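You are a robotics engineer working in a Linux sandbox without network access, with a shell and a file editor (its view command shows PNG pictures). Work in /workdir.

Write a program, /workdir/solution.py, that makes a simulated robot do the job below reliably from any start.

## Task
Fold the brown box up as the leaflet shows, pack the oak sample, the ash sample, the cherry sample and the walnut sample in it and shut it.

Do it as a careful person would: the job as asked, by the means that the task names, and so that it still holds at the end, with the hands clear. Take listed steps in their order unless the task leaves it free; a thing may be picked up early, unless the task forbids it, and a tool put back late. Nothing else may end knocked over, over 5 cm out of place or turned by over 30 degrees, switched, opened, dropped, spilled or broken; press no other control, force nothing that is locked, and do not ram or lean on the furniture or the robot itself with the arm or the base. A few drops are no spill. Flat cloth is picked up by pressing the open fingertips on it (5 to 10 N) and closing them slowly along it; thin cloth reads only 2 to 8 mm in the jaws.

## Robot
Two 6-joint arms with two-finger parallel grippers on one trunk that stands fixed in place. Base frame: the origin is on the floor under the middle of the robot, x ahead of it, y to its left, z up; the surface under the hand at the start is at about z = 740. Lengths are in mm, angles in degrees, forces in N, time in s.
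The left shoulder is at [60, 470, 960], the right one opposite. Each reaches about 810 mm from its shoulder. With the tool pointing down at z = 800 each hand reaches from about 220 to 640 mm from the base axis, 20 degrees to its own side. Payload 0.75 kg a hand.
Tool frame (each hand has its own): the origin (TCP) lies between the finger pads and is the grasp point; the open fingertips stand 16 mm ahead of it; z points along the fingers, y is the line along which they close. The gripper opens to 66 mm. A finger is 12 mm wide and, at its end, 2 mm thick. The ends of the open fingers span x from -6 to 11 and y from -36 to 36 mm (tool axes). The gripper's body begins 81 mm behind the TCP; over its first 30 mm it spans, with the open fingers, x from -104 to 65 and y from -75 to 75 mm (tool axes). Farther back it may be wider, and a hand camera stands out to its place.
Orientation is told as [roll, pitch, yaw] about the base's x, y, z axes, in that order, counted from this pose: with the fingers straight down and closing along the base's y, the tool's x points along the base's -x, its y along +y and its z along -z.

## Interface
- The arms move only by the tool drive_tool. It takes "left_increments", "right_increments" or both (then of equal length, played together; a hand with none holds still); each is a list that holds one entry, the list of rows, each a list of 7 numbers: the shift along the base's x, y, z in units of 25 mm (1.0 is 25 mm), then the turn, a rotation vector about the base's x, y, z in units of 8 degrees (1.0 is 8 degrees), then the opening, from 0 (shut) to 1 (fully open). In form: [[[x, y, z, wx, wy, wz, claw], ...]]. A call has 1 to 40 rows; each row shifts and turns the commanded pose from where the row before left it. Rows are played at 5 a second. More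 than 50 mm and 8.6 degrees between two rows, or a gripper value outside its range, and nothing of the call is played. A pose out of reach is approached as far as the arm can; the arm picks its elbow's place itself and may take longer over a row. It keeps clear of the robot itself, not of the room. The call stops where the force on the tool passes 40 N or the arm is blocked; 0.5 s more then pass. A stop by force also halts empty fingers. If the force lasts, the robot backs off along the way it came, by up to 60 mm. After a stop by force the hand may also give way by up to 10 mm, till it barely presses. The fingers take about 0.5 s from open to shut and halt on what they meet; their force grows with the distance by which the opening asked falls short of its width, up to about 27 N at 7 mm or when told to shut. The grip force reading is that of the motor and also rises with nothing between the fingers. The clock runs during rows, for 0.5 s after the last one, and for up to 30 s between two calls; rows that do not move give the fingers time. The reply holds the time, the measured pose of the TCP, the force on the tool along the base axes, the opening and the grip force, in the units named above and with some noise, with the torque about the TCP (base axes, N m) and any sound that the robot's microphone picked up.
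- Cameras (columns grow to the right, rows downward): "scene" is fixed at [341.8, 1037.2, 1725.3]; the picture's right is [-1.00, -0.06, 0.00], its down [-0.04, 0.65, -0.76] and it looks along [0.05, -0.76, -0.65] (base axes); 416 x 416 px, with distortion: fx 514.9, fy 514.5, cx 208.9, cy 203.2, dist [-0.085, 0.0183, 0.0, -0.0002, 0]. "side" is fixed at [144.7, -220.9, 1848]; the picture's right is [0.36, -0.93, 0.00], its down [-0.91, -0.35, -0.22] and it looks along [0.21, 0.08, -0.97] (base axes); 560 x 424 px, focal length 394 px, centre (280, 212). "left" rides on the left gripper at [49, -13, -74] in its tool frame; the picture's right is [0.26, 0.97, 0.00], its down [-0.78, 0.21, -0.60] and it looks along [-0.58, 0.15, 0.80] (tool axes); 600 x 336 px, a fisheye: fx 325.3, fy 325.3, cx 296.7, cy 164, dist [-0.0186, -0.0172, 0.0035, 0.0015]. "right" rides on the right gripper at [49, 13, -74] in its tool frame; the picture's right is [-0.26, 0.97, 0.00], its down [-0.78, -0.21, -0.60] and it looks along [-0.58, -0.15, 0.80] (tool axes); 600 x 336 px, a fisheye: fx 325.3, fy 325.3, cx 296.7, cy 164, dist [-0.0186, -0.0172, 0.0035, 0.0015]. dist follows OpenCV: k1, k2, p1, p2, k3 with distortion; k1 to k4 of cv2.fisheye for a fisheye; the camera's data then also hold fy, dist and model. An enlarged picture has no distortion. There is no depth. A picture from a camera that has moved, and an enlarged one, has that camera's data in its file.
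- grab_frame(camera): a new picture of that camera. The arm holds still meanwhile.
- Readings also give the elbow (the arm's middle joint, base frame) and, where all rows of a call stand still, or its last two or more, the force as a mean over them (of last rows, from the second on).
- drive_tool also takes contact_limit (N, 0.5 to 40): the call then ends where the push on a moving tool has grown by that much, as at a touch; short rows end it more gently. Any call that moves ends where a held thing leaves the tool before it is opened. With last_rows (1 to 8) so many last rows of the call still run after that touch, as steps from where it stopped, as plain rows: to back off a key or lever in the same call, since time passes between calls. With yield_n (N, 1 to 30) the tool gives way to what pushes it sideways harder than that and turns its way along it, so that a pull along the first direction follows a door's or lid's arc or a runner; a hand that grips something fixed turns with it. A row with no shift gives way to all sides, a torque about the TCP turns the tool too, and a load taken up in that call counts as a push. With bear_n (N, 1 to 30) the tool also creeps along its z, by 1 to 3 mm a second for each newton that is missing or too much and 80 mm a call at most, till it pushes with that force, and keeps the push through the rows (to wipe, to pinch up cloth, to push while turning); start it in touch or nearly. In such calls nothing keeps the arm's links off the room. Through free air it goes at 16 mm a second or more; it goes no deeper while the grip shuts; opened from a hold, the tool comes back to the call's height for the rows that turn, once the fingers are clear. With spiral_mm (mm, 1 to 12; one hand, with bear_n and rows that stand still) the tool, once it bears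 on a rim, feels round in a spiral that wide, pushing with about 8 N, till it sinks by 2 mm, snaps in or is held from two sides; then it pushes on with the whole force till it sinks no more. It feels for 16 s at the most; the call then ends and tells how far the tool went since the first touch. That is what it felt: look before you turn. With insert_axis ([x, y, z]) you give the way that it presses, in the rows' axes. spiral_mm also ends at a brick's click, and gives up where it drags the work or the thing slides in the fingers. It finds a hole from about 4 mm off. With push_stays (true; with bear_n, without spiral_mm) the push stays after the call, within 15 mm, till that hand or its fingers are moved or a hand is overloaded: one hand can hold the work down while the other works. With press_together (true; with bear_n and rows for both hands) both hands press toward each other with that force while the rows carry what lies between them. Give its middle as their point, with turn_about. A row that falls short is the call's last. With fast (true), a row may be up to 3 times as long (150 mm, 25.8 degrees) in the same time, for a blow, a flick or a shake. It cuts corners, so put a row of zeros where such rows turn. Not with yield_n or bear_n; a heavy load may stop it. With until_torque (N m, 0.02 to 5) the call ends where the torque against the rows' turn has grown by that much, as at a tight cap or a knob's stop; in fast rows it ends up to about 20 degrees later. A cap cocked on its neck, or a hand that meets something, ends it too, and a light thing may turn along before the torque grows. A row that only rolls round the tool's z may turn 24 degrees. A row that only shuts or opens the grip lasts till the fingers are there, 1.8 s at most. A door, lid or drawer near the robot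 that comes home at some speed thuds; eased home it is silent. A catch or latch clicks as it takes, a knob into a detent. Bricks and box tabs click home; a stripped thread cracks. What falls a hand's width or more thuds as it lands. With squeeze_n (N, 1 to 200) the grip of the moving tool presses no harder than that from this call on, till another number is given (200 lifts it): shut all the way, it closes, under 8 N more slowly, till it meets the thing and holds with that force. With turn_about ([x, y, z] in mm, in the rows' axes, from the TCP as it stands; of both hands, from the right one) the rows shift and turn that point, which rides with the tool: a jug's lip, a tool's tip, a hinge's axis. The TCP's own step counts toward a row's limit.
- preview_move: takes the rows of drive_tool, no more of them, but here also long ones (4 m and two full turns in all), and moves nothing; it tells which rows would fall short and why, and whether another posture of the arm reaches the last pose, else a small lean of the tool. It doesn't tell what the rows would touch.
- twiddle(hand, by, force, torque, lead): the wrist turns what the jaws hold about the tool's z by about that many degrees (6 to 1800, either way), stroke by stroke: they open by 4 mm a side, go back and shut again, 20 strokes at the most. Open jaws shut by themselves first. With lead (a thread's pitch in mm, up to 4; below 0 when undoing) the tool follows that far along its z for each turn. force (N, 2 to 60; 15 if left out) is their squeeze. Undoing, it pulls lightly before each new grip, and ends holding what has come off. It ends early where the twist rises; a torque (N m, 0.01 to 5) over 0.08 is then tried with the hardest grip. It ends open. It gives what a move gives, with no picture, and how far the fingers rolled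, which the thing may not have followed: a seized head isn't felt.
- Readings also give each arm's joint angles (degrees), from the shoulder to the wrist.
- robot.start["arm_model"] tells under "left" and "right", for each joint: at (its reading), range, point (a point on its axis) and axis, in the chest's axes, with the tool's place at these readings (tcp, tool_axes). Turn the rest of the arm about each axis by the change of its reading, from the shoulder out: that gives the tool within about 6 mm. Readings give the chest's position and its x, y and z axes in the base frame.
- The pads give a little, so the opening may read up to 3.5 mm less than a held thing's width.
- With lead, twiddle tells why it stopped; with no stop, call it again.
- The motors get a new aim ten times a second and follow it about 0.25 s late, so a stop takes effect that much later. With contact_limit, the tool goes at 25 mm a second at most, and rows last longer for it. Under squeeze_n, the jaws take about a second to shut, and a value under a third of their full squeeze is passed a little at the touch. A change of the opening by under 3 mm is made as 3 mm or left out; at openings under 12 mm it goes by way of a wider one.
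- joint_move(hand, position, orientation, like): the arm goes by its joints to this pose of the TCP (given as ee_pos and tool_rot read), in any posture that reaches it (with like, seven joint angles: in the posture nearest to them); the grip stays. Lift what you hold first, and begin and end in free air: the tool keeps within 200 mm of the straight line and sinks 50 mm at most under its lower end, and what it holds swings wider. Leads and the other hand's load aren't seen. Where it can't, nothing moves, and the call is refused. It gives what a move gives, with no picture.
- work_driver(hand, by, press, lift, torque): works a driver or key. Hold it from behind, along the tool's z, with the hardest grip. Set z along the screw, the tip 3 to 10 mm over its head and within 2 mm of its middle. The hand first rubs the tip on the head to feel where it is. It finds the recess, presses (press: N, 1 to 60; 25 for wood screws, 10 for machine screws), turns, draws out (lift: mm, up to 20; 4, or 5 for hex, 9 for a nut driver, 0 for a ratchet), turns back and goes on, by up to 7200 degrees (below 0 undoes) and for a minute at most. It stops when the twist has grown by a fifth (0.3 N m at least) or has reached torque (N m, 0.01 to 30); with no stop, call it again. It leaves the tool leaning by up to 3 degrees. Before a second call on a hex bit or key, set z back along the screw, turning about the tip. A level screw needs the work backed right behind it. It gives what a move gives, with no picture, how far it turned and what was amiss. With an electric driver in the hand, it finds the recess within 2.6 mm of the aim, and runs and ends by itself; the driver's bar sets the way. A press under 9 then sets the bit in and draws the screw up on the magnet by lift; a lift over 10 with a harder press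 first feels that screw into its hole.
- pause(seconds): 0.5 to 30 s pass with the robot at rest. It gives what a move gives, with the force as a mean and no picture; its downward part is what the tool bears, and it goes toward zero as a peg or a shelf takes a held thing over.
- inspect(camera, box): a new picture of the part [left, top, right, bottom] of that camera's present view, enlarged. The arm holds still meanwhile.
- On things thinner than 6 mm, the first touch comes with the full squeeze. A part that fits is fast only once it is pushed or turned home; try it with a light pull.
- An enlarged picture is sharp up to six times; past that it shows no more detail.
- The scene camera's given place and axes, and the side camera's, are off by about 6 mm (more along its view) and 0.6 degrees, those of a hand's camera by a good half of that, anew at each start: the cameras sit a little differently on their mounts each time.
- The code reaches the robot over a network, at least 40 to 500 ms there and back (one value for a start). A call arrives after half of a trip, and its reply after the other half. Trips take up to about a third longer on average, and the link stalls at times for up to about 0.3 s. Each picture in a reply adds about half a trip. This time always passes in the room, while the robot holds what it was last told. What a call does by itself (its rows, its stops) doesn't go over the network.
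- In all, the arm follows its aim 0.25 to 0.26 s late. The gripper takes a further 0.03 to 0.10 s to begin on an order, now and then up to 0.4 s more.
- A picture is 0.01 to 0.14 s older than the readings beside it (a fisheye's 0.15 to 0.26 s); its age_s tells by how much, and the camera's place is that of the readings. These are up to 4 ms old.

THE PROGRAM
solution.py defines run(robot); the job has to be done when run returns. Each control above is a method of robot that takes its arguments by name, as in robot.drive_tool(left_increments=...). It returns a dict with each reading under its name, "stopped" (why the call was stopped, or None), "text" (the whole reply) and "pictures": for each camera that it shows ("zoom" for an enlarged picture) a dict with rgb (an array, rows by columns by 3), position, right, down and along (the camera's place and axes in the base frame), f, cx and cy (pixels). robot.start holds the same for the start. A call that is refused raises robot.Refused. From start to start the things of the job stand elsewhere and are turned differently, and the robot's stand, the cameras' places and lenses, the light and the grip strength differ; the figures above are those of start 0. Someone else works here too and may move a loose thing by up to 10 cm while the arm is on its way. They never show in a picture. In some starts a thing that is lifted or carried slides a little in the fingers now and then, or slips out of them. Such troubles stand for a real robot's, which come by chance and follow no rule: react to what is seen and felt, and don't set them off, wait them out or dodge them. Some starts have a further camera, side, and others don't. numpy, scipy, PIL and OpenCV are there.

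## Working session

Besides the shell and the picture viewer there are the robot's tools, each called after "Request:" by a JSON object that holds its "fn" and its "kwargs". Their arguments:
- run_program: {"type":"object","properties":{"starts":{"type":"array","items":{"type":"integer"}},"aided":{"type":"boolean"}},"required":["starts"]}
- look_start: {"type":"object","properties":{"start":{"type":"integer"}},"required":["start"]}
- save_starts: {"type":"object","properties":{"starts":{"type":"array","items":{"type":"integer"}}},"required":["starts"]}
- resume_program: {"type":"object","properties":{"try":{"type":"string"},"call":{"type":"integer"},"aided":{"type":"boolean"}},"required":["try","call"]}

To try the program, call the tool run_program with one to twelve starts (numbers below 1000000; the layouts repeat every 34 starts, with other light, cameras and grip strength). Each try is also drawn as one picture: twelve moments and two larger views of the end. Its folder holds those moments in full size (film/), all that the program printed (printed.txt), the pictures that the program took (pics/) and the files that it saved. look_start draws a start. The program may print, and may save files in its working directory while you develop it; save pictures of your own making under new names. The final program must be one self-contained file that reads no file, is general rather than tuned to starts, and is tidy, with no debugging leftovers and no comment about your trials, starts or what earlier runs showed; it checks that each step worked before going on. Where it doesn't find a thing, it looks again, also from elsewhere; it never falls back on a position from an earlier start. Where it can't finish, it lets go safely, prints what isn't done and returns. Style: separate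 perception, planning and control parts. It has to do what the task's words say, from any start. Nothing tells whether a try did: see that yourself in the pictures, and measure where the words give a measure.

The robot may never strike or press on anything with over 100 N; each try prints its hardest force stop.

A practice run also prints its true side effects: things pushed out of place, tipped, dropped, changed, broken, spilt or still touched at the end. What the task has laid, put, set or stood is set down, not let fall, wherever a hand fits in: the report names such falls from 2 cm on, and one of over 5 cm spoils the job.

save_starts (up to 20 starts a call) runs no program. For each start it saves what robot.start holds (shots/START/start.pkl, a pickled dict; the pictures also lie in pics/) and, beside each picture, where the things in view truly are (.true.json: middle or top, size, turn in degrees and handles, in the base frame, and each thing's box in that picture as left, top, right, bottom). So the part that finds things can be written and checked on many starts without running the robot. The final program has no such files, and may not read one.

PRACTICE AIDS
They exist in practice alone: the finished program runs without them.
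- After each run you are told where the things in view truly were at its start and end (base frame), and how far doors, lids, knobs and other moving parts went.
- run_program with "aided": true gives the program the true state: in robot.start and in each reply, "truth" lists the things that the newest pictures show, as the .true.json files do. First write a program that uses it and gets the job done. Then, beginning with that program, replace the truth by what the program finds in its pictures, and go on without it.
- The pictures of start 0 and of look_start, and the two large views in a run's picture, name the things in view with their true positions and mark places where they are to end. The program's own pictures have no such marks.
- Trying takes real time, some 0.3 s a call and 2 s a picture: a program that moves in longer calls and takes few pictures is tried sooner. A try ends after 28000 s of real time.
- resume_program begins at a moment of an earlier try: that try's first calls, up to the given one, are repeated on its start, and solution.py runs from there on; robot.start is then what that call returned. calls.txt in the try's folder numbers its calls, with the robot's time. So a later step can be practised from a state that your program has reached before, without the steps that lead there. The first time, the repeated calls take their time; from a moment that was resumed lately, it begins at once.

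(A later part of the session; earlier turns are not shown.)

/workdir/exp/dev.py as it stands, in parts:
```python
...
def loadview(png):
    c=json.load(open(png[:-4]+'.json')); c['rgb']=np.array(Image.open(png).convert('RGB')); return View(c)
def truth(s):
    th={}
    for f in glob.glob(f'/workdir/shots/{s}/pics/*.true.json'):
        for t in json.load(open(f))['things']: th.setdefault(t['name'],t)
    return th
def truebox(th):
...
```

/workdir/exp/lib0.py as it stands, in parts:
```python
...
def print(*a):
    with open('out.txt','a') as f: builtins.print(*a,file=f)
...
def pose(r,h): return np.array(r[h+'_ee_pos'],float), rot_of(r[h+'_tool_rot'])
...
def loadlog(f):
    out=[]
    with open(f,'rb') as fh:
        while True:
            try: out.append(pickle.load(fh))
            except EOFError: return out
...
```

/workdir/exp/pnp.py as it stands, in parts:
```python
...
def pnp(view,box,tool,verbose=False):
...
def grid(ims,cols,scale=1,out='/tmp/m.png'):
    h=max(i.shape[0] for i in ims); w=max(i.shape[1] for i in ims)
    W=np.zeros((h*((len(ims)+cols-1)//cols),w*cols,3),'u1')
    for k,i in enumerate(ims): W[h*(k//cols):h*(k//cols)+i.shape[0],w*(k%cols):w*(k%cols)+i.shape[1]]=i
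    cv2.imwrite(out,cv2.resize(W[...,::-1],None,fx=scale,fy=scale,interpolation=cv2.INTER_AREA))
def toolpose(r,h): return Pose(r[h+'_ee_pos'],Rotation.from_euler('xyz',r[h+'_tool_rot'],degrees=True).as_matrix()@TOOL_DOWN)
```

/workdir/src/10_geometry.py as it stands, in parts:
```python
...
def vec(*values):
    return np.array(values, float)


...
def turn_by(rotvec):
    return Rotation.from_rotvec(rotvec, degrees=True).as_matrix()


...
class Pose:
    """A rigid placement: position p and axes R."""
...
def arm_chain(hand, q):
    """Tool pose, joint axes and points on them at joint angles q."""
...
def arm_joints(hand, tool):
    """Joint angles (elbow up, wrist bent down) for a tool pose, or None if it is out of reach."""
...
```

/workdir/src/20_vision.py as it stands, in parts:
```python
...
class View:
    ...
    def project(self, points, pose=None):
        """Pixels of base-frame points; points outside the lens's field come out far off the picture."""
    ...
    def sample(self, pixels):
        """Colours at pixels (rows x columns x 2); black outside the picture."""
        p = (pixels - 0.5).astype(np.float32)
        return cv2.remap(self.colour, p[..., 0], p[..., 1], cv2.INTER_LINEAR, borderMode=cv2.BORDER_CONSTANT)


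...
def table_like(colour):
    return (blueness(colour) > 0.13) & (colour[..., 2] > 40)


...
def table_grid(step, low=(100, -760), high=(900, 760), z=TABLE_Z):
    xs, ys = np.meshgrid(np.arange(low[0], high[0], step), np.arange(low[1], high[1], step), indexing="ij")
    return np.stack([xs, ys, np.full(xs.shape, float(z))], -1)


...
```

```bash
cd /workdir; cat exp/e4.py exp/e5.py exp/e6.py exp/dev.py exp/pnp.py; ls runs; ls runs/012_start8 2>/dev/null | head; ls start0/pics
```

```text
def run(robot):
    b=Bot(robot); b.getcams(); B=Box(robot.start)
    RL=B.F([tn(15),-tn(20),-1],[1,0,0]); RR=B.F([0,tn(55),-1],[0,1,0])
    print(ik('right',tcp_for(B.P(0,-205,25),RR,-1),RR))
    b.move(left=[(tcp_for(B.P(0,-20,25),RL),RL,0.)],right=[(tcp_for(B.P(0,-207,60),RR,-1),RR,1)],hold=1)
    b.go('right',b.cmd['right'][0]-[0,0,35],hold=1)
    b.settle('left',tcp_for(B.P(0,-20,20),RL),RL,1); b.settle('right',tcp_for(B.P(0,-210,20),RR,-1),RR,1)
    def st(tag): print(tag,'L',B.inv(tip_of(b.r,'left'))[:2],B.R.T@b.r['left_contact_force'],'R',B.inv(tip_of(b.r,'right',-1)),'c',B.inv(b.cmd['right'][0]+b.cmd['right'][1]@[0,-33,16.5]),B.R.T@b.r['right_contact_force'],angles(b.r))
    b.go('left',b.cmd['left'][0]-[0,0,12],hold=1)
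    b.go('left',b.cmd['left'][0]+[-8,12,-26],step=8,hold=1); st('Ldown')
    b.go('right',b.cmd['right'][0]-[0,0,20],step=8,hold=1); st('Rdown')
    touch(b,'right',6); st('Rdown')
    for i in range(8):
        b.go('right',b.cmd['right'][0]+B.R@[0,6,0],hold=1); st('Rin')
    b.zoom('side',B.P(0,-190,10),100)
    b.dump()
    for i in range(10):
        b.go('right',b.cmd['right'][0]+B.R@[0,1,4],hold=1); st('Rup')
    b.zoom('scene',B.P(0,-180,20),120)
    b.dump()
def run(robot):
    b=Bot(robot); b.getcams(); B=Box(b.r)
    def st(tag): print(tag,'R',B.inv(tip_of(b.r,'right',-1)),B.R.T@b.r['right_contact_force'],angles(b.r))
    def tipto(x,y,z,R=None,**k):
        R=b.cmd['right'][1] if R is None else R
        b.go('right',tcp_for(B.P(x,y,z),R,-1),R,hold=1,**k); st(f'{y},{z}')
    tipto(0,-165,25); tipto(0,-180,25); tipto(0,-195,20)
    b.r=robot.pause(seconds=3); st('wait')
    tipto(0,-200,5); tipto(0,-175,5); tipto(0,-160,8); tipto(0,-150,15); tipto(0,-140,25); tipto(0,-130,30); tipto(0,-120,35)
    b.zoom('scene',B.P(0,-130,20),120)
    tipto(0,-110,35); tipto(0,-100,35); tipto(0,-110,35); tipto(0,-120,35); tipto(0,-135,30); tipto(0,-150,25); tipto(0,-180,20); tipto(0,-200,20)
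    for i in range(3): b.r=robot.pause(seconds=10); st('wait')
    b.zoom('scene',B.P(0,-130,20),120)
    b.dump('a')
def run(robot):
    b=Bot(robot); B=Box(robot.start); rng=np.random.default_rng(1)
    park={'left':np.array([-10,-25,100,0,95,0.]),'right':np.array([-10,-25,100,0,95,0.])}
    jmove(b,'right',park['right'])
    data=[]
    for h in ('left','right'):
        n=0
        while n<22:
            az=rng.uniform(0,360); tilt=rng.uniform(0,58); z=rv([0,0,1],az)@rv([0,1,0],tilt)@np.array([0,0,-1.])
            R=frame(z,rng.normal(size=3)); look=R@np.array([-.58,0,.8])
            if look[2]>-0.6: continue
            T=B.P(rng.uniform(-60,60),rng.uniform(-140,250),0); cam=T-look*rng.uniform(220,330)
            p=cam-R@np.array([49,0,-74.]); q=ik(h,p,R)
            if q is None or q[4]<20 or q[4]>115 or abs(q[3])>110 or abs(q[5])>150 or q[1]>66 or q[2]<15 or q[2]>150: continue
            q0=ik(h,b.cmd[h][0],b.cmd[h][1])
            P=np.vstack([lowest(h,q0+(q-q0)*t) for t in np.linspace(0.1,1,10)])
            if P[:,2].min()<800 or (P[:,0]>530).any() or ((P[:,0]<230)&(P[:,2]<900)).any() or (SENSE[h]*P[:,1]<-300).any(): continue
            jmove(b,h,q,hold=2); n+=1
            pic=robot.grab_frame(camera=h)['pictures'][h]
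            data.append((h,{k:v for k,v in b.r.items() if k not in('pictures','text')},list(b.cmd[h]),pic))
        b.go(h,b.cmd[h][0]+[0,0,60]); jmove(b,h,park[h])
    pickle.dump((robot.start['truth'],data),open('cal.pkl','wb'))
import sys,glob,json,pickle,os
for _f in sorted(glob.glob('/workdir/src/*.py')): exec(compile(open(_f).read(),_f,'exec'))
from PIL import Image
np.set_printoptions(precision=1, suppress=True, linewidth=200)
def loadview(png):
    c=json.load(open(png[:-4]+'.json')); c['rgb']=np.array(Image.open(png).convert('RGB')); return View(c)
def truth(s):
    th={}
    for f in glob.glob(f'/workdir/shots/{s}/pics/*.true.json'):
        for t in json.load(open(f))['things']: th.setdefault(t['name'],t)
    return th
def truebox(th):
    if isinstance(th,list): th={t['name']:t for t in th}
    b=th['brown box']; A=[[0,0]];Bp=[b['centre'][:2]]
    ref={'lid':(0,228.2),'lid flap':(0,335.1),'inner wall':(0,-173),'front wall':(0,-116.7),'back wall':(0,116.7),'right side':(111.7,0),'left side':(-111.7,0),'right front ear':(111.6,-117.4),'left front ear':(-111.6,-117.4),'right back ear':(111.6,116.2),'left back ear':(-111.6,116.2),'right lid wing':(101.5,231.5),'left lid wing':(-101.5,231.5)}
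    for n,p in ref.items():
        t=th.get('brown box '+n)
        if t and t['centre'][2]<743: A.append(p);Bp.append(t['centre'][:2])
    if len(A)<4: return on_table(*b['centre'][:2],b['yaw'])
    A=np.array(A,float);Bp=np.array(Bp); a=A-A.mean(0);c=Bp-Bp.mean(0)
    y=np.degrees(np.arctan2((a[:,0]*c[:,1]-a[:,1]*c[:,0]).sum(),(a*c).sum()))
    return on_table(*(Bp.mean(0)-turn(Z,y)[:2,:2]@A.mean(0)),y)
def loadlog(f):
    out=[]
    with open(f,'rb') as fh:
        while True:
            try: out.append(pickle.load(fh))
            except EOFError: return out
def rundir(n): return glob.glob(f'/workdir/runs/{int(n):03d}_*')[0]
exec(open('/workdir/exp/dev.py').read())
def pnp(view,box,tool,verbose=False):
    x=np.zeros(6)
    def cam(x):
        D=turn_by(x[3:]); return Pose(tool.p+x[:3]+D@(view.pose.p-tool.p),D@view.pose.R)
    for reach in (24,16,10,6,4,3):
        P,px,n=blank_edges(view,cam(x),box,reach)
        if len(P)<20: return None
        f=lambda x: np.r_[softened(((view.project(box@P,cam(x))-px)*n).sum(1),max(0.7,reach/5)),x[:3]/8,x[3:]/3]
        r=least_squares(f,x); x=r.x
    res=f(x)[:-6]; cov=np.linalg.inv(r.jac.T@r.jac)
    return x,len(P),np.median(np.abs(res)),np.sqrt(np.diag(cov)),cam(x),(P,px,n)
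def draw(view,cam,box,angles={},pts=None,col=(255,0,0)):
    im=view.rgb.copy(); PP=panel_poses(angles)
    for name,(_,_,_,o) in PANELS.items():
        o=np.array(o+[o[0]]); t=np.linspace(0,1,12)[:,None]
        p=np.vstack([a+(b-a)*t for a,b in zip(o[:-1],o[1:])]); u=view.project(box@(PP[name]@np.c_[p,np.full(len(p),1.5)]),cam)
        for a,b in zip(u[:-1],u[1:]):
            if min(a[0],b[0])>-2000: cv2.line(im,tuple(((a-.5)*16).astype(int)),tuple(((b-.5)*16).astype(int)),col,1,cv2.LINE_AA,4)
    if pts is not None:
        for p in pts: cv2.circle(im,tuple(((p-.5)*16).astype(int)),20,(0,255,0),-1,cv2.LINE_AA,4)
    return im
def grid(ims,cols,scale=1,out='/tmp/m.png'):
    h=max(i.shape[0] for i in ims); w=max(i.shape[1] for i in ims)
    W=np.zeros((h*((len(ims)+cols-1)//cols),w*cols,3),'u1')
    for k,i in enumerate(ims): W[h*(k//cols):h*(k//cols)+i.shape[0],w*(k%cols):w*(k%cols)+i.shape[1]]=i
    cv2.imwrite(out,cv2.resize(W[...,::-1],None,fx=scale,fy=scale,interpolation=cv2.INTER_AREA))
def toolpose(r,h): return Pose(r[h+'_ee_pos'],Rotation.from_euler('xyz',r[h+'_tool_rot'],degrees=True).as_matrix()@TOOL_DOWN)
003_start2
004_start0
005_start0
006_start0
007_start0
008_start0
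009_start0
010_start0
011_start0
012_start0
012_start8
calls.txt
film
film.png
log.pkl
pics
printed.txt
solution.py
000_left.json
000_left.png
000_right.json
000_right.png
000_scene.json
000_scene.png
000_side.json
000_side.png
```

View /workdir/start0/pics/000_side.png

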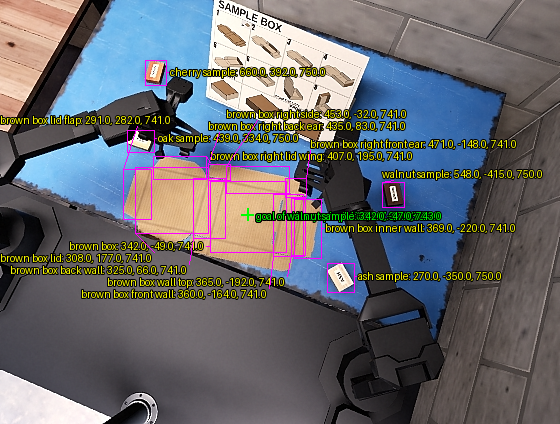

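View /workdir/start0/pics/000_scene.png

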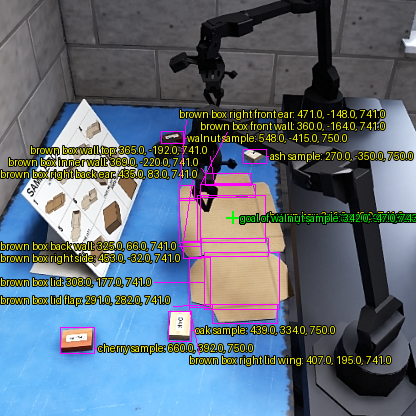

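```bash
cd /workdir; cat > /tmp/a.py <<'E'
exec(open('/workdir/exp/pnp.py').read())
np.set_printoptions(precision=2, suppress=True, linewidth=200)
for d in ('runs/012_start8','runs/012_start0'):
    L=loadlog(d+'/log.pkl'); print(d,len(L), list(L[0][1].keys()))
    for h in ('left',):
        prev=None
        for cmd,r in L:
            qc=arm_joints(h,Pose(cmd[h][0],cmd[h][1])); qm=arm_joints(h,toolpose(r,h))
            if prev is not None and np.abs(qc-prev).max()>0.5:
                print(qm.round(0),'e',(qc-qm),'s',''.join('+' if x>2 else '-' if x<-2 else '0' for x in qc-prev), np.array(r[h+'_contact_force']))
            prev=qc
E
timeout 60 python3 /tmp/a.py
```

```text
runs/012_start8 24 ['stopped', 'clock', 'left_ee_pos', 'left_tool_rot', 'left_contact_force', 'left_moment', 'left_gripper_width', 'left_gripper_force', 'left_joint angles', 'left_elbow', 'right_ee_pos', 'right_tool_rot', 'right_contact_force', 'right_moment', 'right_gripper_width', 'right_gripper_force', 'right_joint angles', 'right_elbow', "right joints allow a turn about the tool's z of", 'chest position', 'chest axes', 'truth']
[ 51.  29.  88. -30.  52. -79.] e [-0.06 -0.27  2.06 -2.45 -2.98  2.23] s 0++--- [ 1.  -0.6  2. ]
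[61. 40. 69. -5. 70. 99.] e [-0.08  0.69 -1.42  1.03  0.19 -0.46] s ++-+++ [-4.2  7.   0.1]
[62. 30. 81. -7. 78. 82.] e [-0.01 -0.53 -0.26  0.5   0.09 -0.53] s 0-+0+- [ 2.7 -5.3 -0.4]
[59. 43. 58. -7. 71.  8.] e [ 0.02  0.44 -1.1  -0.96 -0.03  0.23] s -+-0-- [-4.7  8.  -0.8]
[59. 46. 53. -2. 85. 25.] e [-0.04  0.65 -1.4  -0.34  0.24  0.63] s 0+-+++ [-4.8  8.4 -1.2]
[ 51.  47.  64.  49.  27. 113.] e [-0.7   0.19  0.6   5.3  -0.2  -5.63] s -0++-+ [ 0.4 -1.   2.1]
[ 55.  46.  59. -28.  80. -71.] e [ 0.7  -1.81  1.71 -1.6  -2.67  1.54] s +---+- [-1.9  3.3 -1.2]
[56. 33. 72. -3. 82. 80.] e [ 0.08 -0.58 -0.5   0.54 -0.09 -0.02] s 0-++++ [ 1.3 -1.5 -1.9]
[  58.   29.   89.  -47.   54. -109.] e [ 0.21 -1.8   2.06 -2.09 -2.8   2.07] s +-+--- [ 1.8 -3.2 -1.5]
[ 54.  53.  47.   7.  72. -49.] e [ 0.22 -0.71  0.95 -1.03 -2.24  1.12] s -+-+++ [-6.8  7.6 -0.1]
[57. 19. 92. -7. 72. 56.] e [ 0.19 -0.26 -0.23  0.13  0.13  0.19] s +-+-++ [ 3.2 -5.3 -0.2]
[70. 51. 41. -6. 91. 75.] e [ 0.03  1.09 -2.4   0.45  0.87  0.25] s ++-0++ [-2.8  7.2 -0.2]
[  54.   27.   96.  -37.   40. -130.] e [-0.32 -1.5   1.97 -2.22 -3.41  2.45] s --+--- [ 3.6 -5.4 -2.9]
[ 56.  46.  48. -25.  81. -68.] e [ 0.61 -1.25  2.35 -1.47 -2.97  1.99] s ++-+++ [-5.1  8.8 -0.8]
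[ 62.  18. 103. -12.  56.  49.] e [ 0.7  -0.18 -0.1  -0.51 -0.16  1.28] s +-++-+ [ 3.3 -4.4 -1.1]
[54. 27. 80. -0. 73. -8.] e [ 0.33  0.39 -0.68 -1.19 -0.52  0.5 ] s -+-++- [-3.8  4.8 -0.4]
[  29.   21.  100.   19.   42. -124.] e [-0.17 -1.33  1.94  1.48 -3.62 -1.6 ] s --++-- [ 5.1 -2.7 -0.3]
[ 34.  31.  72.   7.  86. -36.] e [ 0.82 -0.17  0.32 -1.04 -1.53  0.76] s ++--++ [-6.3  5.2 -1.3]
[ 39.  20.  89.  -1.  65. -82.] e [ 0.83 -1.86  2.24 -1.11 -3.32  0.95] s +-+--- [ 5.4 -4.7 -0.6]
[58. 37. 72.  9. 68. 30.] e [ 0.51  0.73 -1.35 -0.22  0.21  0.5 ] s ++-+++ [-4.2  6.6 -0.3]
[ 58.  37.  70.   8.  61. 102.] e [ 0.05  0.44 -0.88  1.2  -0.42 -0.46] s 0000-+ [-3.4  6.9  0.2]
[ 57.  54.  26.  10. 111.  61.] e [-0.26  1.27 -2.63  0.32  1.31 -0.32] s 0+-0+- [-5.9  8.3 -3.2]Traceback (most recent call last):
  File "/tmp/a.py", line 9, in <module>
    if prev is not None and np.abs(qc-prev).max()>0.5:
                                   ~~^~~~~
TypeError: unsupported operand type(s) for -: 'NoneType' and 'float'
```

```bash
cd /workdir; cat > /tmp/a.py <<'E'
exec(open('/workdir/exp/pnp.py').read())
np.set_printoptions(precision=2, suppress=True, linewidth=200)
def grav(h,q):
    T,ax,pts=arm_chain(h,q)
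    ms=[((pts[1]+pts[2])/2,0.9,1),((pts[2]+pts[3])/2,0.8,2),(T@vec(-10,0,-110),0.8,5)]
    t=np.zeros(6)
    for c,m,last in ms:
        for j in range(last+1): t[j]+=ax[j]@np.cross((c-pts[j])/1000,[0,0,-9.81*m])
    return t
for d in ('runs/012_start8','runs/012_start0'):
    L=loadlog(d+'/log.pkl'); h='left'
    rows=[];prev=None
    for cmd,r in L:
        qm=arm_joints(h,toolpose(r,h))
        if qm is None: prev=None; continue
        if prev is not None and np.abs(qm-prev).max()>0.5: rows.append((Pose(cmd[h][0],cmd[h][1]),qm,np.clip((qm-prev)/2,-1,1),grav(h,qm)))
        prev=qm
    def f(x,show=False):
        out=[]
        for c,qm,s,g in rows:
            qc=arm_joints(h,Pose(c.p+x[:3],c.R@turn_by(x[3:6])))
            if qc is None: continue
            e=qc-qm-x[6:12]*s+x[12:18]*g
            if show: print(qm.round(0),qc-qm,s,e)
            out.append(e)
        return np.r_[np.concatenate(out),0.01*x]
    r=least_squares(f,np.zeros(18),loss='soft_l1',f_scale=0.2); print(d,r.x[:6],'\nd',r.x[6:12],'g',r.x[12:]); print('rms',f(r.x,d[-1]=='8')[:-18].reshape(-1,6).std(0))
    print(L[0][1]['left_ee_pos'],L[0][1]['left_tool_rot'])
E
timeout 100 python3 /tmp/a.py
```

```text
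runs/012_start8 [-0.15  0.51 10.87  1.08 -0.79 -0.  ] 
d [ 0.29  0.72  0.42  0.09 -0.    0.29] g [ 0.    0.19  0.06  0.83  1.32 -6.79]
[ 51.  29.  88. -30.  52. -79.] [-0.33 -0.83  0.26 -0.07 -0.19 -0.47] [-0.67  1.    1.   -1.   -1.   -1.  ] [-0.13 -0.14  0.03  0.18 -0.04 -0.06]
[61. 40. 69. -5. 70. 99.] [ 0.26 -0.84 -0.72  0.03  0.1   0.16] [ 1.  1. -1.  1.  1.  1.] [-0.03  0.02 -0.12  0.04  0.11 -0.15]
[62. 30. 81. -7. 78. 82.] [ 0.22 -2.2   0.29 -0.07  0.04 -0.3 ] [ 0.94 -1.    1.   -0.72  1.   -1.  ] [-0.06 -0.08  0.05  0.12 -0.1   0.08]
[59. 43. 58. -7. 71.  8.] [-0.36 -0.98 -0.58  0.17 -0.13 -0.62] [-1.    1.   -1.   -0.18 -1.   -1.  ] [-0.07 -0.02  0.04  0.26  0.11 -0.28]
[59. 46. 53. -2. 85. 25.] [-0.29 -1.08 -0.31  0.28 -0.31  0.32] [ 0.  1. -1.  1.  1.  1.] [-0.29 -0.13  0.31  0.23 -0.27  0.06]
[ 51.  47.  64.  49.  27. 113.] [-0.27 -1.1   0.45  0.24 -0.37 -0.35] [-1.   0.4  1.   1.  -1.   1. ] [ 0.02  0.35  0.24 -0.02 -0.05 -0.68]
[ 55.  46.  59. -28.  80. -71.] [ 0.36 -1.94 -0.52 -0.27 -0.02 -0.14] [ 1.  -0.2 -1.  -1.   1.  -1. ] [ 0.06 -0.14  0.09  0.03 -0.09  0.17]
[56. 33. 72. -3. 82. 80.] [ 0.3  -2.11 -0.04 -0.04 -0.19  0.22] [ 0.28 -1.    1.    1.    0.88  1.  ] [ 0.22  0.08 -0.27 -0.04 -0.29  0.  ]
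[  58.   29.   89.  -47.   54. -109.] [ 0.33 -2.15  0.13 -0.3   0.06 -0.28] [ 1. -1.  1. -1. -1. -1.] [ 0.04 -0.03 -0.1   0.08  0.   -0.12]
[ 54.  53.  47.   7.  72. -49.] [-0.26 -1.16 -0.22  0.37 -0.29  0.37] [-1.  1. -1.  1.  1.  1.] [ 0.03 -0.1   0.4   0.17 -0.1   0.09]
[57. 19. 92. -7. 72. 56.] [ 0.17 -1.91  0.06  0.12  0.14  0.03] [ 1.   -1.    1.   -1.   -0.14  1.  ] [-0.13  0.04 -0.17  0.32  0.14 -0.2 ]
[70. 51. 41. -6. 91. 75.] [ 0.2  -0.88 -0.72 -0.05 -0.08  0.39] [ 1.    1.   -1.    0.29  1.    1.  ] [-0.1   0.14 -0.11  0.05 -0.08  0.13]
[  54.   27.   96.  -37.   40. -130.] [-0.02 -2.14  0.45 -0.69 -0.22  0.66] [-1. -1.  1. -1. -1. -1.] [ 0.27 -0.09  0.21 -0.43 -0.14  0.84]
[ 56.  46.  48. -25.  81. -68.] [ 0.23 -0.9  -0.75 -0.03  0.03  0.22] [ 1.  1. -1.  1.  1.  1.] [-0.06  0.08 -0.13  0.06  0.14  0.06]
[ 62.  18. 103. -12.  56.  49.] [ 0.56 -2.01  0.41 -0.2  -0.23  0.76] [ 1. -1.  1.  1. -1.  1.] [ 0.27 -0.1   0.17 -0.18 -0.12  0.51]
[54. 27. 80. -0. 73. -8.] [-0.18 -0.75 -0.94  0.06  0.24 -0.4 ] [-1.  1. -1.  1.  1. -1.] [ 0.11 -0.06 -0.33 -0.04  0.34 -0.11]
[  29.   21.  100.   19.   42. -124.] [-0.41 -1.85  0.07  0.67  0.04 -0.67] [-1. -1.  1.  1. -1. -1.] [-0.11  0.11 -0.17  0.42  0.24 -0.18]
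[ 34.  31.  72.   7.  86. -36.] [ 0.24 -0.76 -0.69  0.22  0.11  0.28] [ 1.  1. -1. -1.  1.  1.] [-0.05 -0.02 -0.09  0.2   0.06 -0.11]
[ 39.  20.  89.  -1.  65. -82.] [ 0.37 -2.03  0.21  0.04 -0.16 -0.09] [ 1. -1.  1. -1. -1. -1.] [ 0.08 -0.04 -0.02  0.09 -0.06  0.25]
[58. 37. 72.  9. 68. 30.] [ 0.32 -0.96 -0.4   0.31 -0.28  0.22] [ 1.  1. -1.  1.  1.  1.] [ 0.02 -0.12  0.22  0.17 -0.14 -0.15]
[ 58.  37.  70.   8.  61. 102.] [ 0.44 -0.92 -0.56 -0.13 -0.33  0.71] [ 0.18  0.06 -0.97 -0.58 -1.    1.  ] [ 0.39  0.59  0.04 -0.09 -0.16  0.33]
[ 57.  54.  26.  10. 111.  61.] [-0.25 -0.88 -0.74  0.17  0.22 -0.32] [-0.57  1.   -1.    1.    1.   -1.  ] [-0.08  0.13 -0.13  0.03  0.12 -0.  ]
rms [0.15 0.17 0.19 0.17 0.15 0.29]
[332.6, 118.2, 1002.4] [0.9, 0.9, -0.4]
runs/012_start0 [ 0.86 -1.3   9.93  0.93 -0.92 -0.03] 
d [0.24 0.71 0.38 0.12 0.   0.32] g [ 0.    0.14  0.2   0.8   0.39 -4.08]
rms [0.14 0.2  0.34 0.13 0.25 0.14]
[391.8, 143.5, 975.2] [0.9, 1.0, -0.2]
```

```bash
cd /workdir; cat > /tmp/a.py <<'E'
exec(open('/workdir/exp/pnp.py').read())
np.set_printoptions(precision=2, suppress=True, linewidth=200)
def grav(h,q):
    T,ax,pts=arm_chain(h,q)
    ms=[((pts[1]+pts[2])/2,0.9,1),((pts[2]+pts[3])/2,0.8,2),(T@vec(-10,0,-110),0.8,5)]
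    t=np.zeros(6)
    for c,m,last in ms:
        for j in range(last+1): t[j]+=ax[j]@np.cross((c-pts[j])/1000,[0,0,-9.81*m])
    return t
import os
for d in sorted(glob.glob('runs/*')):
  if not os.path.exists(d+'/log.pkl') or d[5:8]=='011': continue
  L=loadlog(d+'/log.pkl')
  for h in ('left','right'):
    rows=[]
    for cmd,r in L:
        T=toolpose(r,h); qm=arm_joints(h,T)
        if qm is None: continue
        _,ax,pts=arm_chain(h,qm)
        tau=np.cross(ax,(T.p-pts)/1000)@r[h+'_contact_force']+ax@r[h+'_moment']
        rows.append((Pose(cmd[h][0],cmd[h][1]),qm,tau,grav(h,qm)))
    if len(rows)<15 or np.ptp([r[1] for r in rows],axis=0).max()<5: continue
    def f(x):
        out=[]
        for c,qm,tau,g in rows:
            qc=arm_joints(h,Pose(c.p+x[:3],c.R@turn_by(x[3:6])))
            out.append(np.zeros(6) if qc is None else qc-qm+x[6:12]*tau+x[12:18]*g)
        return np.r_[np.concatenate(out),0.01*x]
    r=least_squares(f,np.zeros(18),loss='soft_l1',f_scale=0.1); print(d,h,len(rows),r.x[:6],'\n  deg/Nm',r.x[6:12],'g',r.x[12:],'rms',f(r.x)[:-18].reshape(-1,6).std(0),'tau sd',np.std([r[2] for r in rows],axis=0))
E
timeout 100 python3 /tmp/a.py
```

```text
runs/007_start0 left 26 [ -6.23 -22.13  24.4    6.73  -1.03  -3.03] 
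  deg/Nm [0.11 0.1  0.21 1.07 0.   0.59] g [ -0.    -0.2    2.53  44.49 -35.03   1.27] rms [0.17 0.08 0.07 0.1  0.12 0.12] tau sd [0.33 2.17 1.51 0.2  0.37 0.04]
runs/007_start0 right 26 [-5.83 -4.01 -8.89 -2.63 -1.02  1.66] 
  deg/Nm [0.35 0.28 0.15 0.58 0.14 0.12] g [ 0.    0.07 -0.29  2.48 -4.79 -5.44] rms [0.23 0.55 0.18 0.12 0.25 0.22] tau sd [0.81 2.06 2.06 0.25 1.3  0.07]
runs/008_start0 left 20 [-8.32 13.21  4.91  2.81  2.29 -1.64] 
  deg/Nm [ 0.32  0.13  0.26  0.7  -0.15  0.29] g [ -0.     0.16  -0.38 -36.7   -7.57   1.19] rms [0.15 0.12 0.11 0.07 0.09 0.14] tau sd [0.47 2.73 1.88 0.18 0.6  0.03]
runs/008_start0 right 20 [-17.38 -11.   -11.56  -4.5   -0.45   2.79] 
  deg/Nm [0.4  0.25 0.02 0.41 0.22 4.35] g [-0.    0.17 -1.25  3.72 -0.62  1.44] rms [0.24 0.48 0.23 0.13 0.24 0.19] tau sd [1.15 1.74 2.33 0.18 1.77 0.07]
runs/009_start0 left 26 [ 16.54 -17.36  19.08  -0.28  -1.94  -0.33] 
  deg/Nm [ 0.07  0.08  0.37  1.12 -0.22  1.65] g [ 0.   -0.29  2.23 11.28 -8.18  2.92] rms [0.06 0.05 0.1  0.09 0.1  0.09] tau sd [0.36 3.61 2.4  0.23 0.7  0.04]
runs/009_start0 right 26 [17.13 -3.4   4.16  2.07 -3.61 -1.04] 
  deg/Nm [ 0.16  0.68  0.67  0.72 -0.01 -0.  ] g [-0.    0.14  0.98  0.1  -6.69 -0.81] rms [0.31 0.2  0.19 0.19 0.06 0.25] tau sd [0.47 0.71 0.64 0.24 0.69 0.05]
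runs/010_start0 left 29 [  0.31  11.71 -11.94   1.51   1.62   0.34] 
  deg/Nm [0.14 0.18 0.17 0.96 0.39 1.26] g [-0.   -0.12 -0.15  6.45  0.39  2.6 ] rms [0.12 0.06 0.09 0.12 0.19 0.17] tau sd [0.5  3.72 2.29 0.24 0.77 0.05]
runs/010_start0 right 29 [-7.59 -3.01 -0.56 -0.32 -1.42  2.91] 
  deg/Nm [0.82 0.29 0.19 1.29 0.41 2.46] g [-0.    0.05 -0.98  6.   -1.75  1.99] rms [0.25 0.38 0.12 0.19 0.14 0.18] tau sd [3.2  1.6  1.03 0.66 1.51 0.1 ]
runs/012_start0 left 25 [ 0.61 -1.49  9.88  0.91 -0.92 -0.  ] 
  deg/Nm [ 0.35 -1.17  0.2  -0.19  0.04  5.42] g [ 0.    0.22  0.17  1.35  0.32 -4.3 ] rms [0.24 0.7  0.35 0.16 0.23 0.18] tau sd [0.48 0.54 1.87 0.14 1.44 0.06]
runs/012_start8 left 24 [ 0.5   0.76 10.7   1.08 -0.83 -0.03] 
  deg/Nm [ 0.16 -0.21  0.23 -0.27 -0.01  6.07] g [ 0.    0.15  0.04  0.84  1.29 -8.98] rms [0.29 0.6  0.22 0.19 0.16 0.21] tau sd [0.41 0.73 1.72 0.12 1.22 0.05]
```

```bash
cd /workdir
cat > /tmp/a.py <<'E'
exec(open('/workdir/exp/pnp.py').read())
ims=[]
names=set()
for s in range(34):
    th=truth(s); B=truebox(th); names|=set(th)
    vs=[loadview(f) for f in sorted(glob.glob(f'shots/{s}/pics/*.png')) if 'scene' in f or 'side' in f]
    g=table_grid(5,(100,-760),(900,760))
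    cols=[v.sample(v.project(g)) for v in vs]
    tb=np.any([table_like(c) for c in cols],0)
    ys=g[0,:,1]; e=[]
    for y0 in (-300,0,300):
        m=tb[:,np.abs(ys-y0)<60].mean(1)>0.25
        e.append(int(g[m.argmax(),0,0]))
    lf=[t for n,t in th.items() if 'leaf' in n]
    sm=' '.join(f"{n[0]}({th[n+' sample']['centre'][0]:.0f},{th[n+' sample']['centre'][1]:.0f})" if n+' sample' in th else '-' for n in ('oak','cherry','ash','walnut'))
    print(s,B.p[:2].round(0),round(B.yaw),'edge',e,sm,[t['centre'] for t in lf])
    im=cols[-1][::-1,::-1].astype('u1').copy()
    cv2.putText(im,str(s),(3,15),0,0.5,(255,255,0),1); ims.append(im)
print(names)
grid(ims[:18],3,1.0,'/tmp/m.png'); grid(ims[18:],3,1.0,'/tmp/m2.png')
E
timeout 200 python3 /tmp/a.py
```

```text
0 [342. -49.] 9 edge [200, 470, 200] o(439,334) c(660,392) a(270,-350) w(548,-415) []
1 [393.  30.] 34 edge [190, 195, 290] o(539,250) c(522,384) a(444,-440) w(652,-266) []
2 [ 398. -232.] -9 edge [235, 140, 200] o(395,304) c(535,169) a(335,-484) w(650,-445) []
3 [426. -78.] -10 edge [130, 255, 245] o(338,358) c(430,377) a(455,-431) w(664,-274) []
4 [378. -18.] 8 edge [195, 200, 200] o(435,376) c(536,299) a(278,-448) w(534,-368) []
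5 [ 377. -136.] 24 edge [195, 455, 200] o(487,379) c(328,257) a(479,-383) w(362,-437) []
6 [ 366. -114.] -32 edge [210, 210, 205] o(450,451) c(268,170) a(393,-411) w(649,-421) []
7 [470. -93.] 35 edge [250, 265, 165] o(445,416) c(492,261) a(666,-391) w(509,-397) []
8 [433. -95.] 4 edge [245, 250, 250] o(307,380) c(506,308) a(304,-338) w(547,-351) []
9 [366. -12.] -4 edge [195, 195, 195] o(249,384) c(621,335) a(355,-348) w(545,-318) []
10 [390. -76.] 32 edge [245, 475, 240] o(450,372) c(628,273) a(406,-419) w(540,-530) []
11 [490. -54.] 18 edge [300, 305, 305] o(414,372) c(549,373) a(475,-340) w(663,-267) []
12 [450. -97.] 5 edge [100, 100, 100] o(505,351) c(684,271) a(458,-366) w(675,-394) []
13 [474. -86.] 23 edge [190, 190, 190] o(425,358) c(611,168) a(641,-370) w(272,-443) []
14 [ 419. -121.] 12 edge [180, 175, 180] o(430,376) c(501,247) a(352,-419) w(526,-366) []
15 [ 390. -102.] 34 edge [180, 180, 175] o(505,102) c(466,262) a(361,-427) w(464,-467) []
16 [ 340. -103.] -12 edge [200, 195, 195] o(594,124) c(605,392) a(544,-293) w(423,-435) []
17 [338. -18.] 167 edge [360, 480, 200] o(486,413) c(246,212) a(461,-334) w(447,-457) []
18 [425.  42.] -176 edge [185, 180, 185] o(490,362) c(378,518) a(432,-441) w(648,-359) []
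19 [305.  -5.] 7 edge [210, 450, 190] o(401,526) c(517,313) a(462,-395) w(386,-243) []
20 [353. -13.] 13 edge [185, 185, 190] o(230,417) c(536,398) a(317,-298) w(416,-437) []
21 [348.  35.] 37 edge [180, 185, 240] o(425,321) c(422,453) a(614,-209) w(277,-235) [[718.0, 138.0, 873.0]]
22 [ 371. -104.] 26 edge [100, 195, 185] o(509,161) c(439,236) a(315,-425) w(412,-473) []
23 [393.  -3.] 21 edge [185, 100, 100] o(568,213) c(547,346) a(603,-230) w(449,-476) []
24 [279. -26.] 21 edge [185, 415, 100] o(391,287) c(391,395) a(391,-287) w(509,-309) []
25 [416. -16.] 17 edge [190, 190, 190] o(333,480) c(604,325) a(303,-265) w(489,-319) []
26 [336. -14.] 28 edge [100, 180, 220] o(389,420) c(426,293) a(401,-345) w(609,-286) []
27 [ 364. -130.] 1 edge [150, 195, 195] o(492,322) c(625,69) a(328,-609) w(361,-402) []
28 [392.  13.] 17 edge [235, 235, 410] o(385,514) c(556,391) a(534,-277) w(650,-356) []
29 [303. -35.] 14 edge [185, 420, 185] o(498,356) c(474,227) a(338,-299) w(429,-270) []
30 [ 450. -118.] 33 edge [255, 520, 250] o(619,347) c(312,320) a(535,-373) w(412,-495) []
31 [ 347. -118.] -34 edge [185, 175, 175] o(415,281) c(438,440) a(243,-440) w(539,-360) []
32 [440.  14.] -170 edge [200, 215, 200] o(307,247) c(496,326) a(484,-466) w(311,-475) []
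33 [ 364. -117.] 5 edge [160, 160, 165] o(235,305) c(386,359) a(291,-445) w(497,-462) []
{'brown box right lid wing', 'ash sample', 'brown box left side', 'brown box right side', 'brown box left front ear', 'brown box front wall', 'brown box lid flap', 'brown box', 'cherry sample', 'brown box right back ear', 'brown box back wall', 'brown box wall top', 'brown box left lid wing', 'brown box left back ear', 'leaflet', 'oak sample', 'brown box inner wall', 'brown box inside', 'brown box right front ear', 'brown box lid', 'walnut sample'}
```

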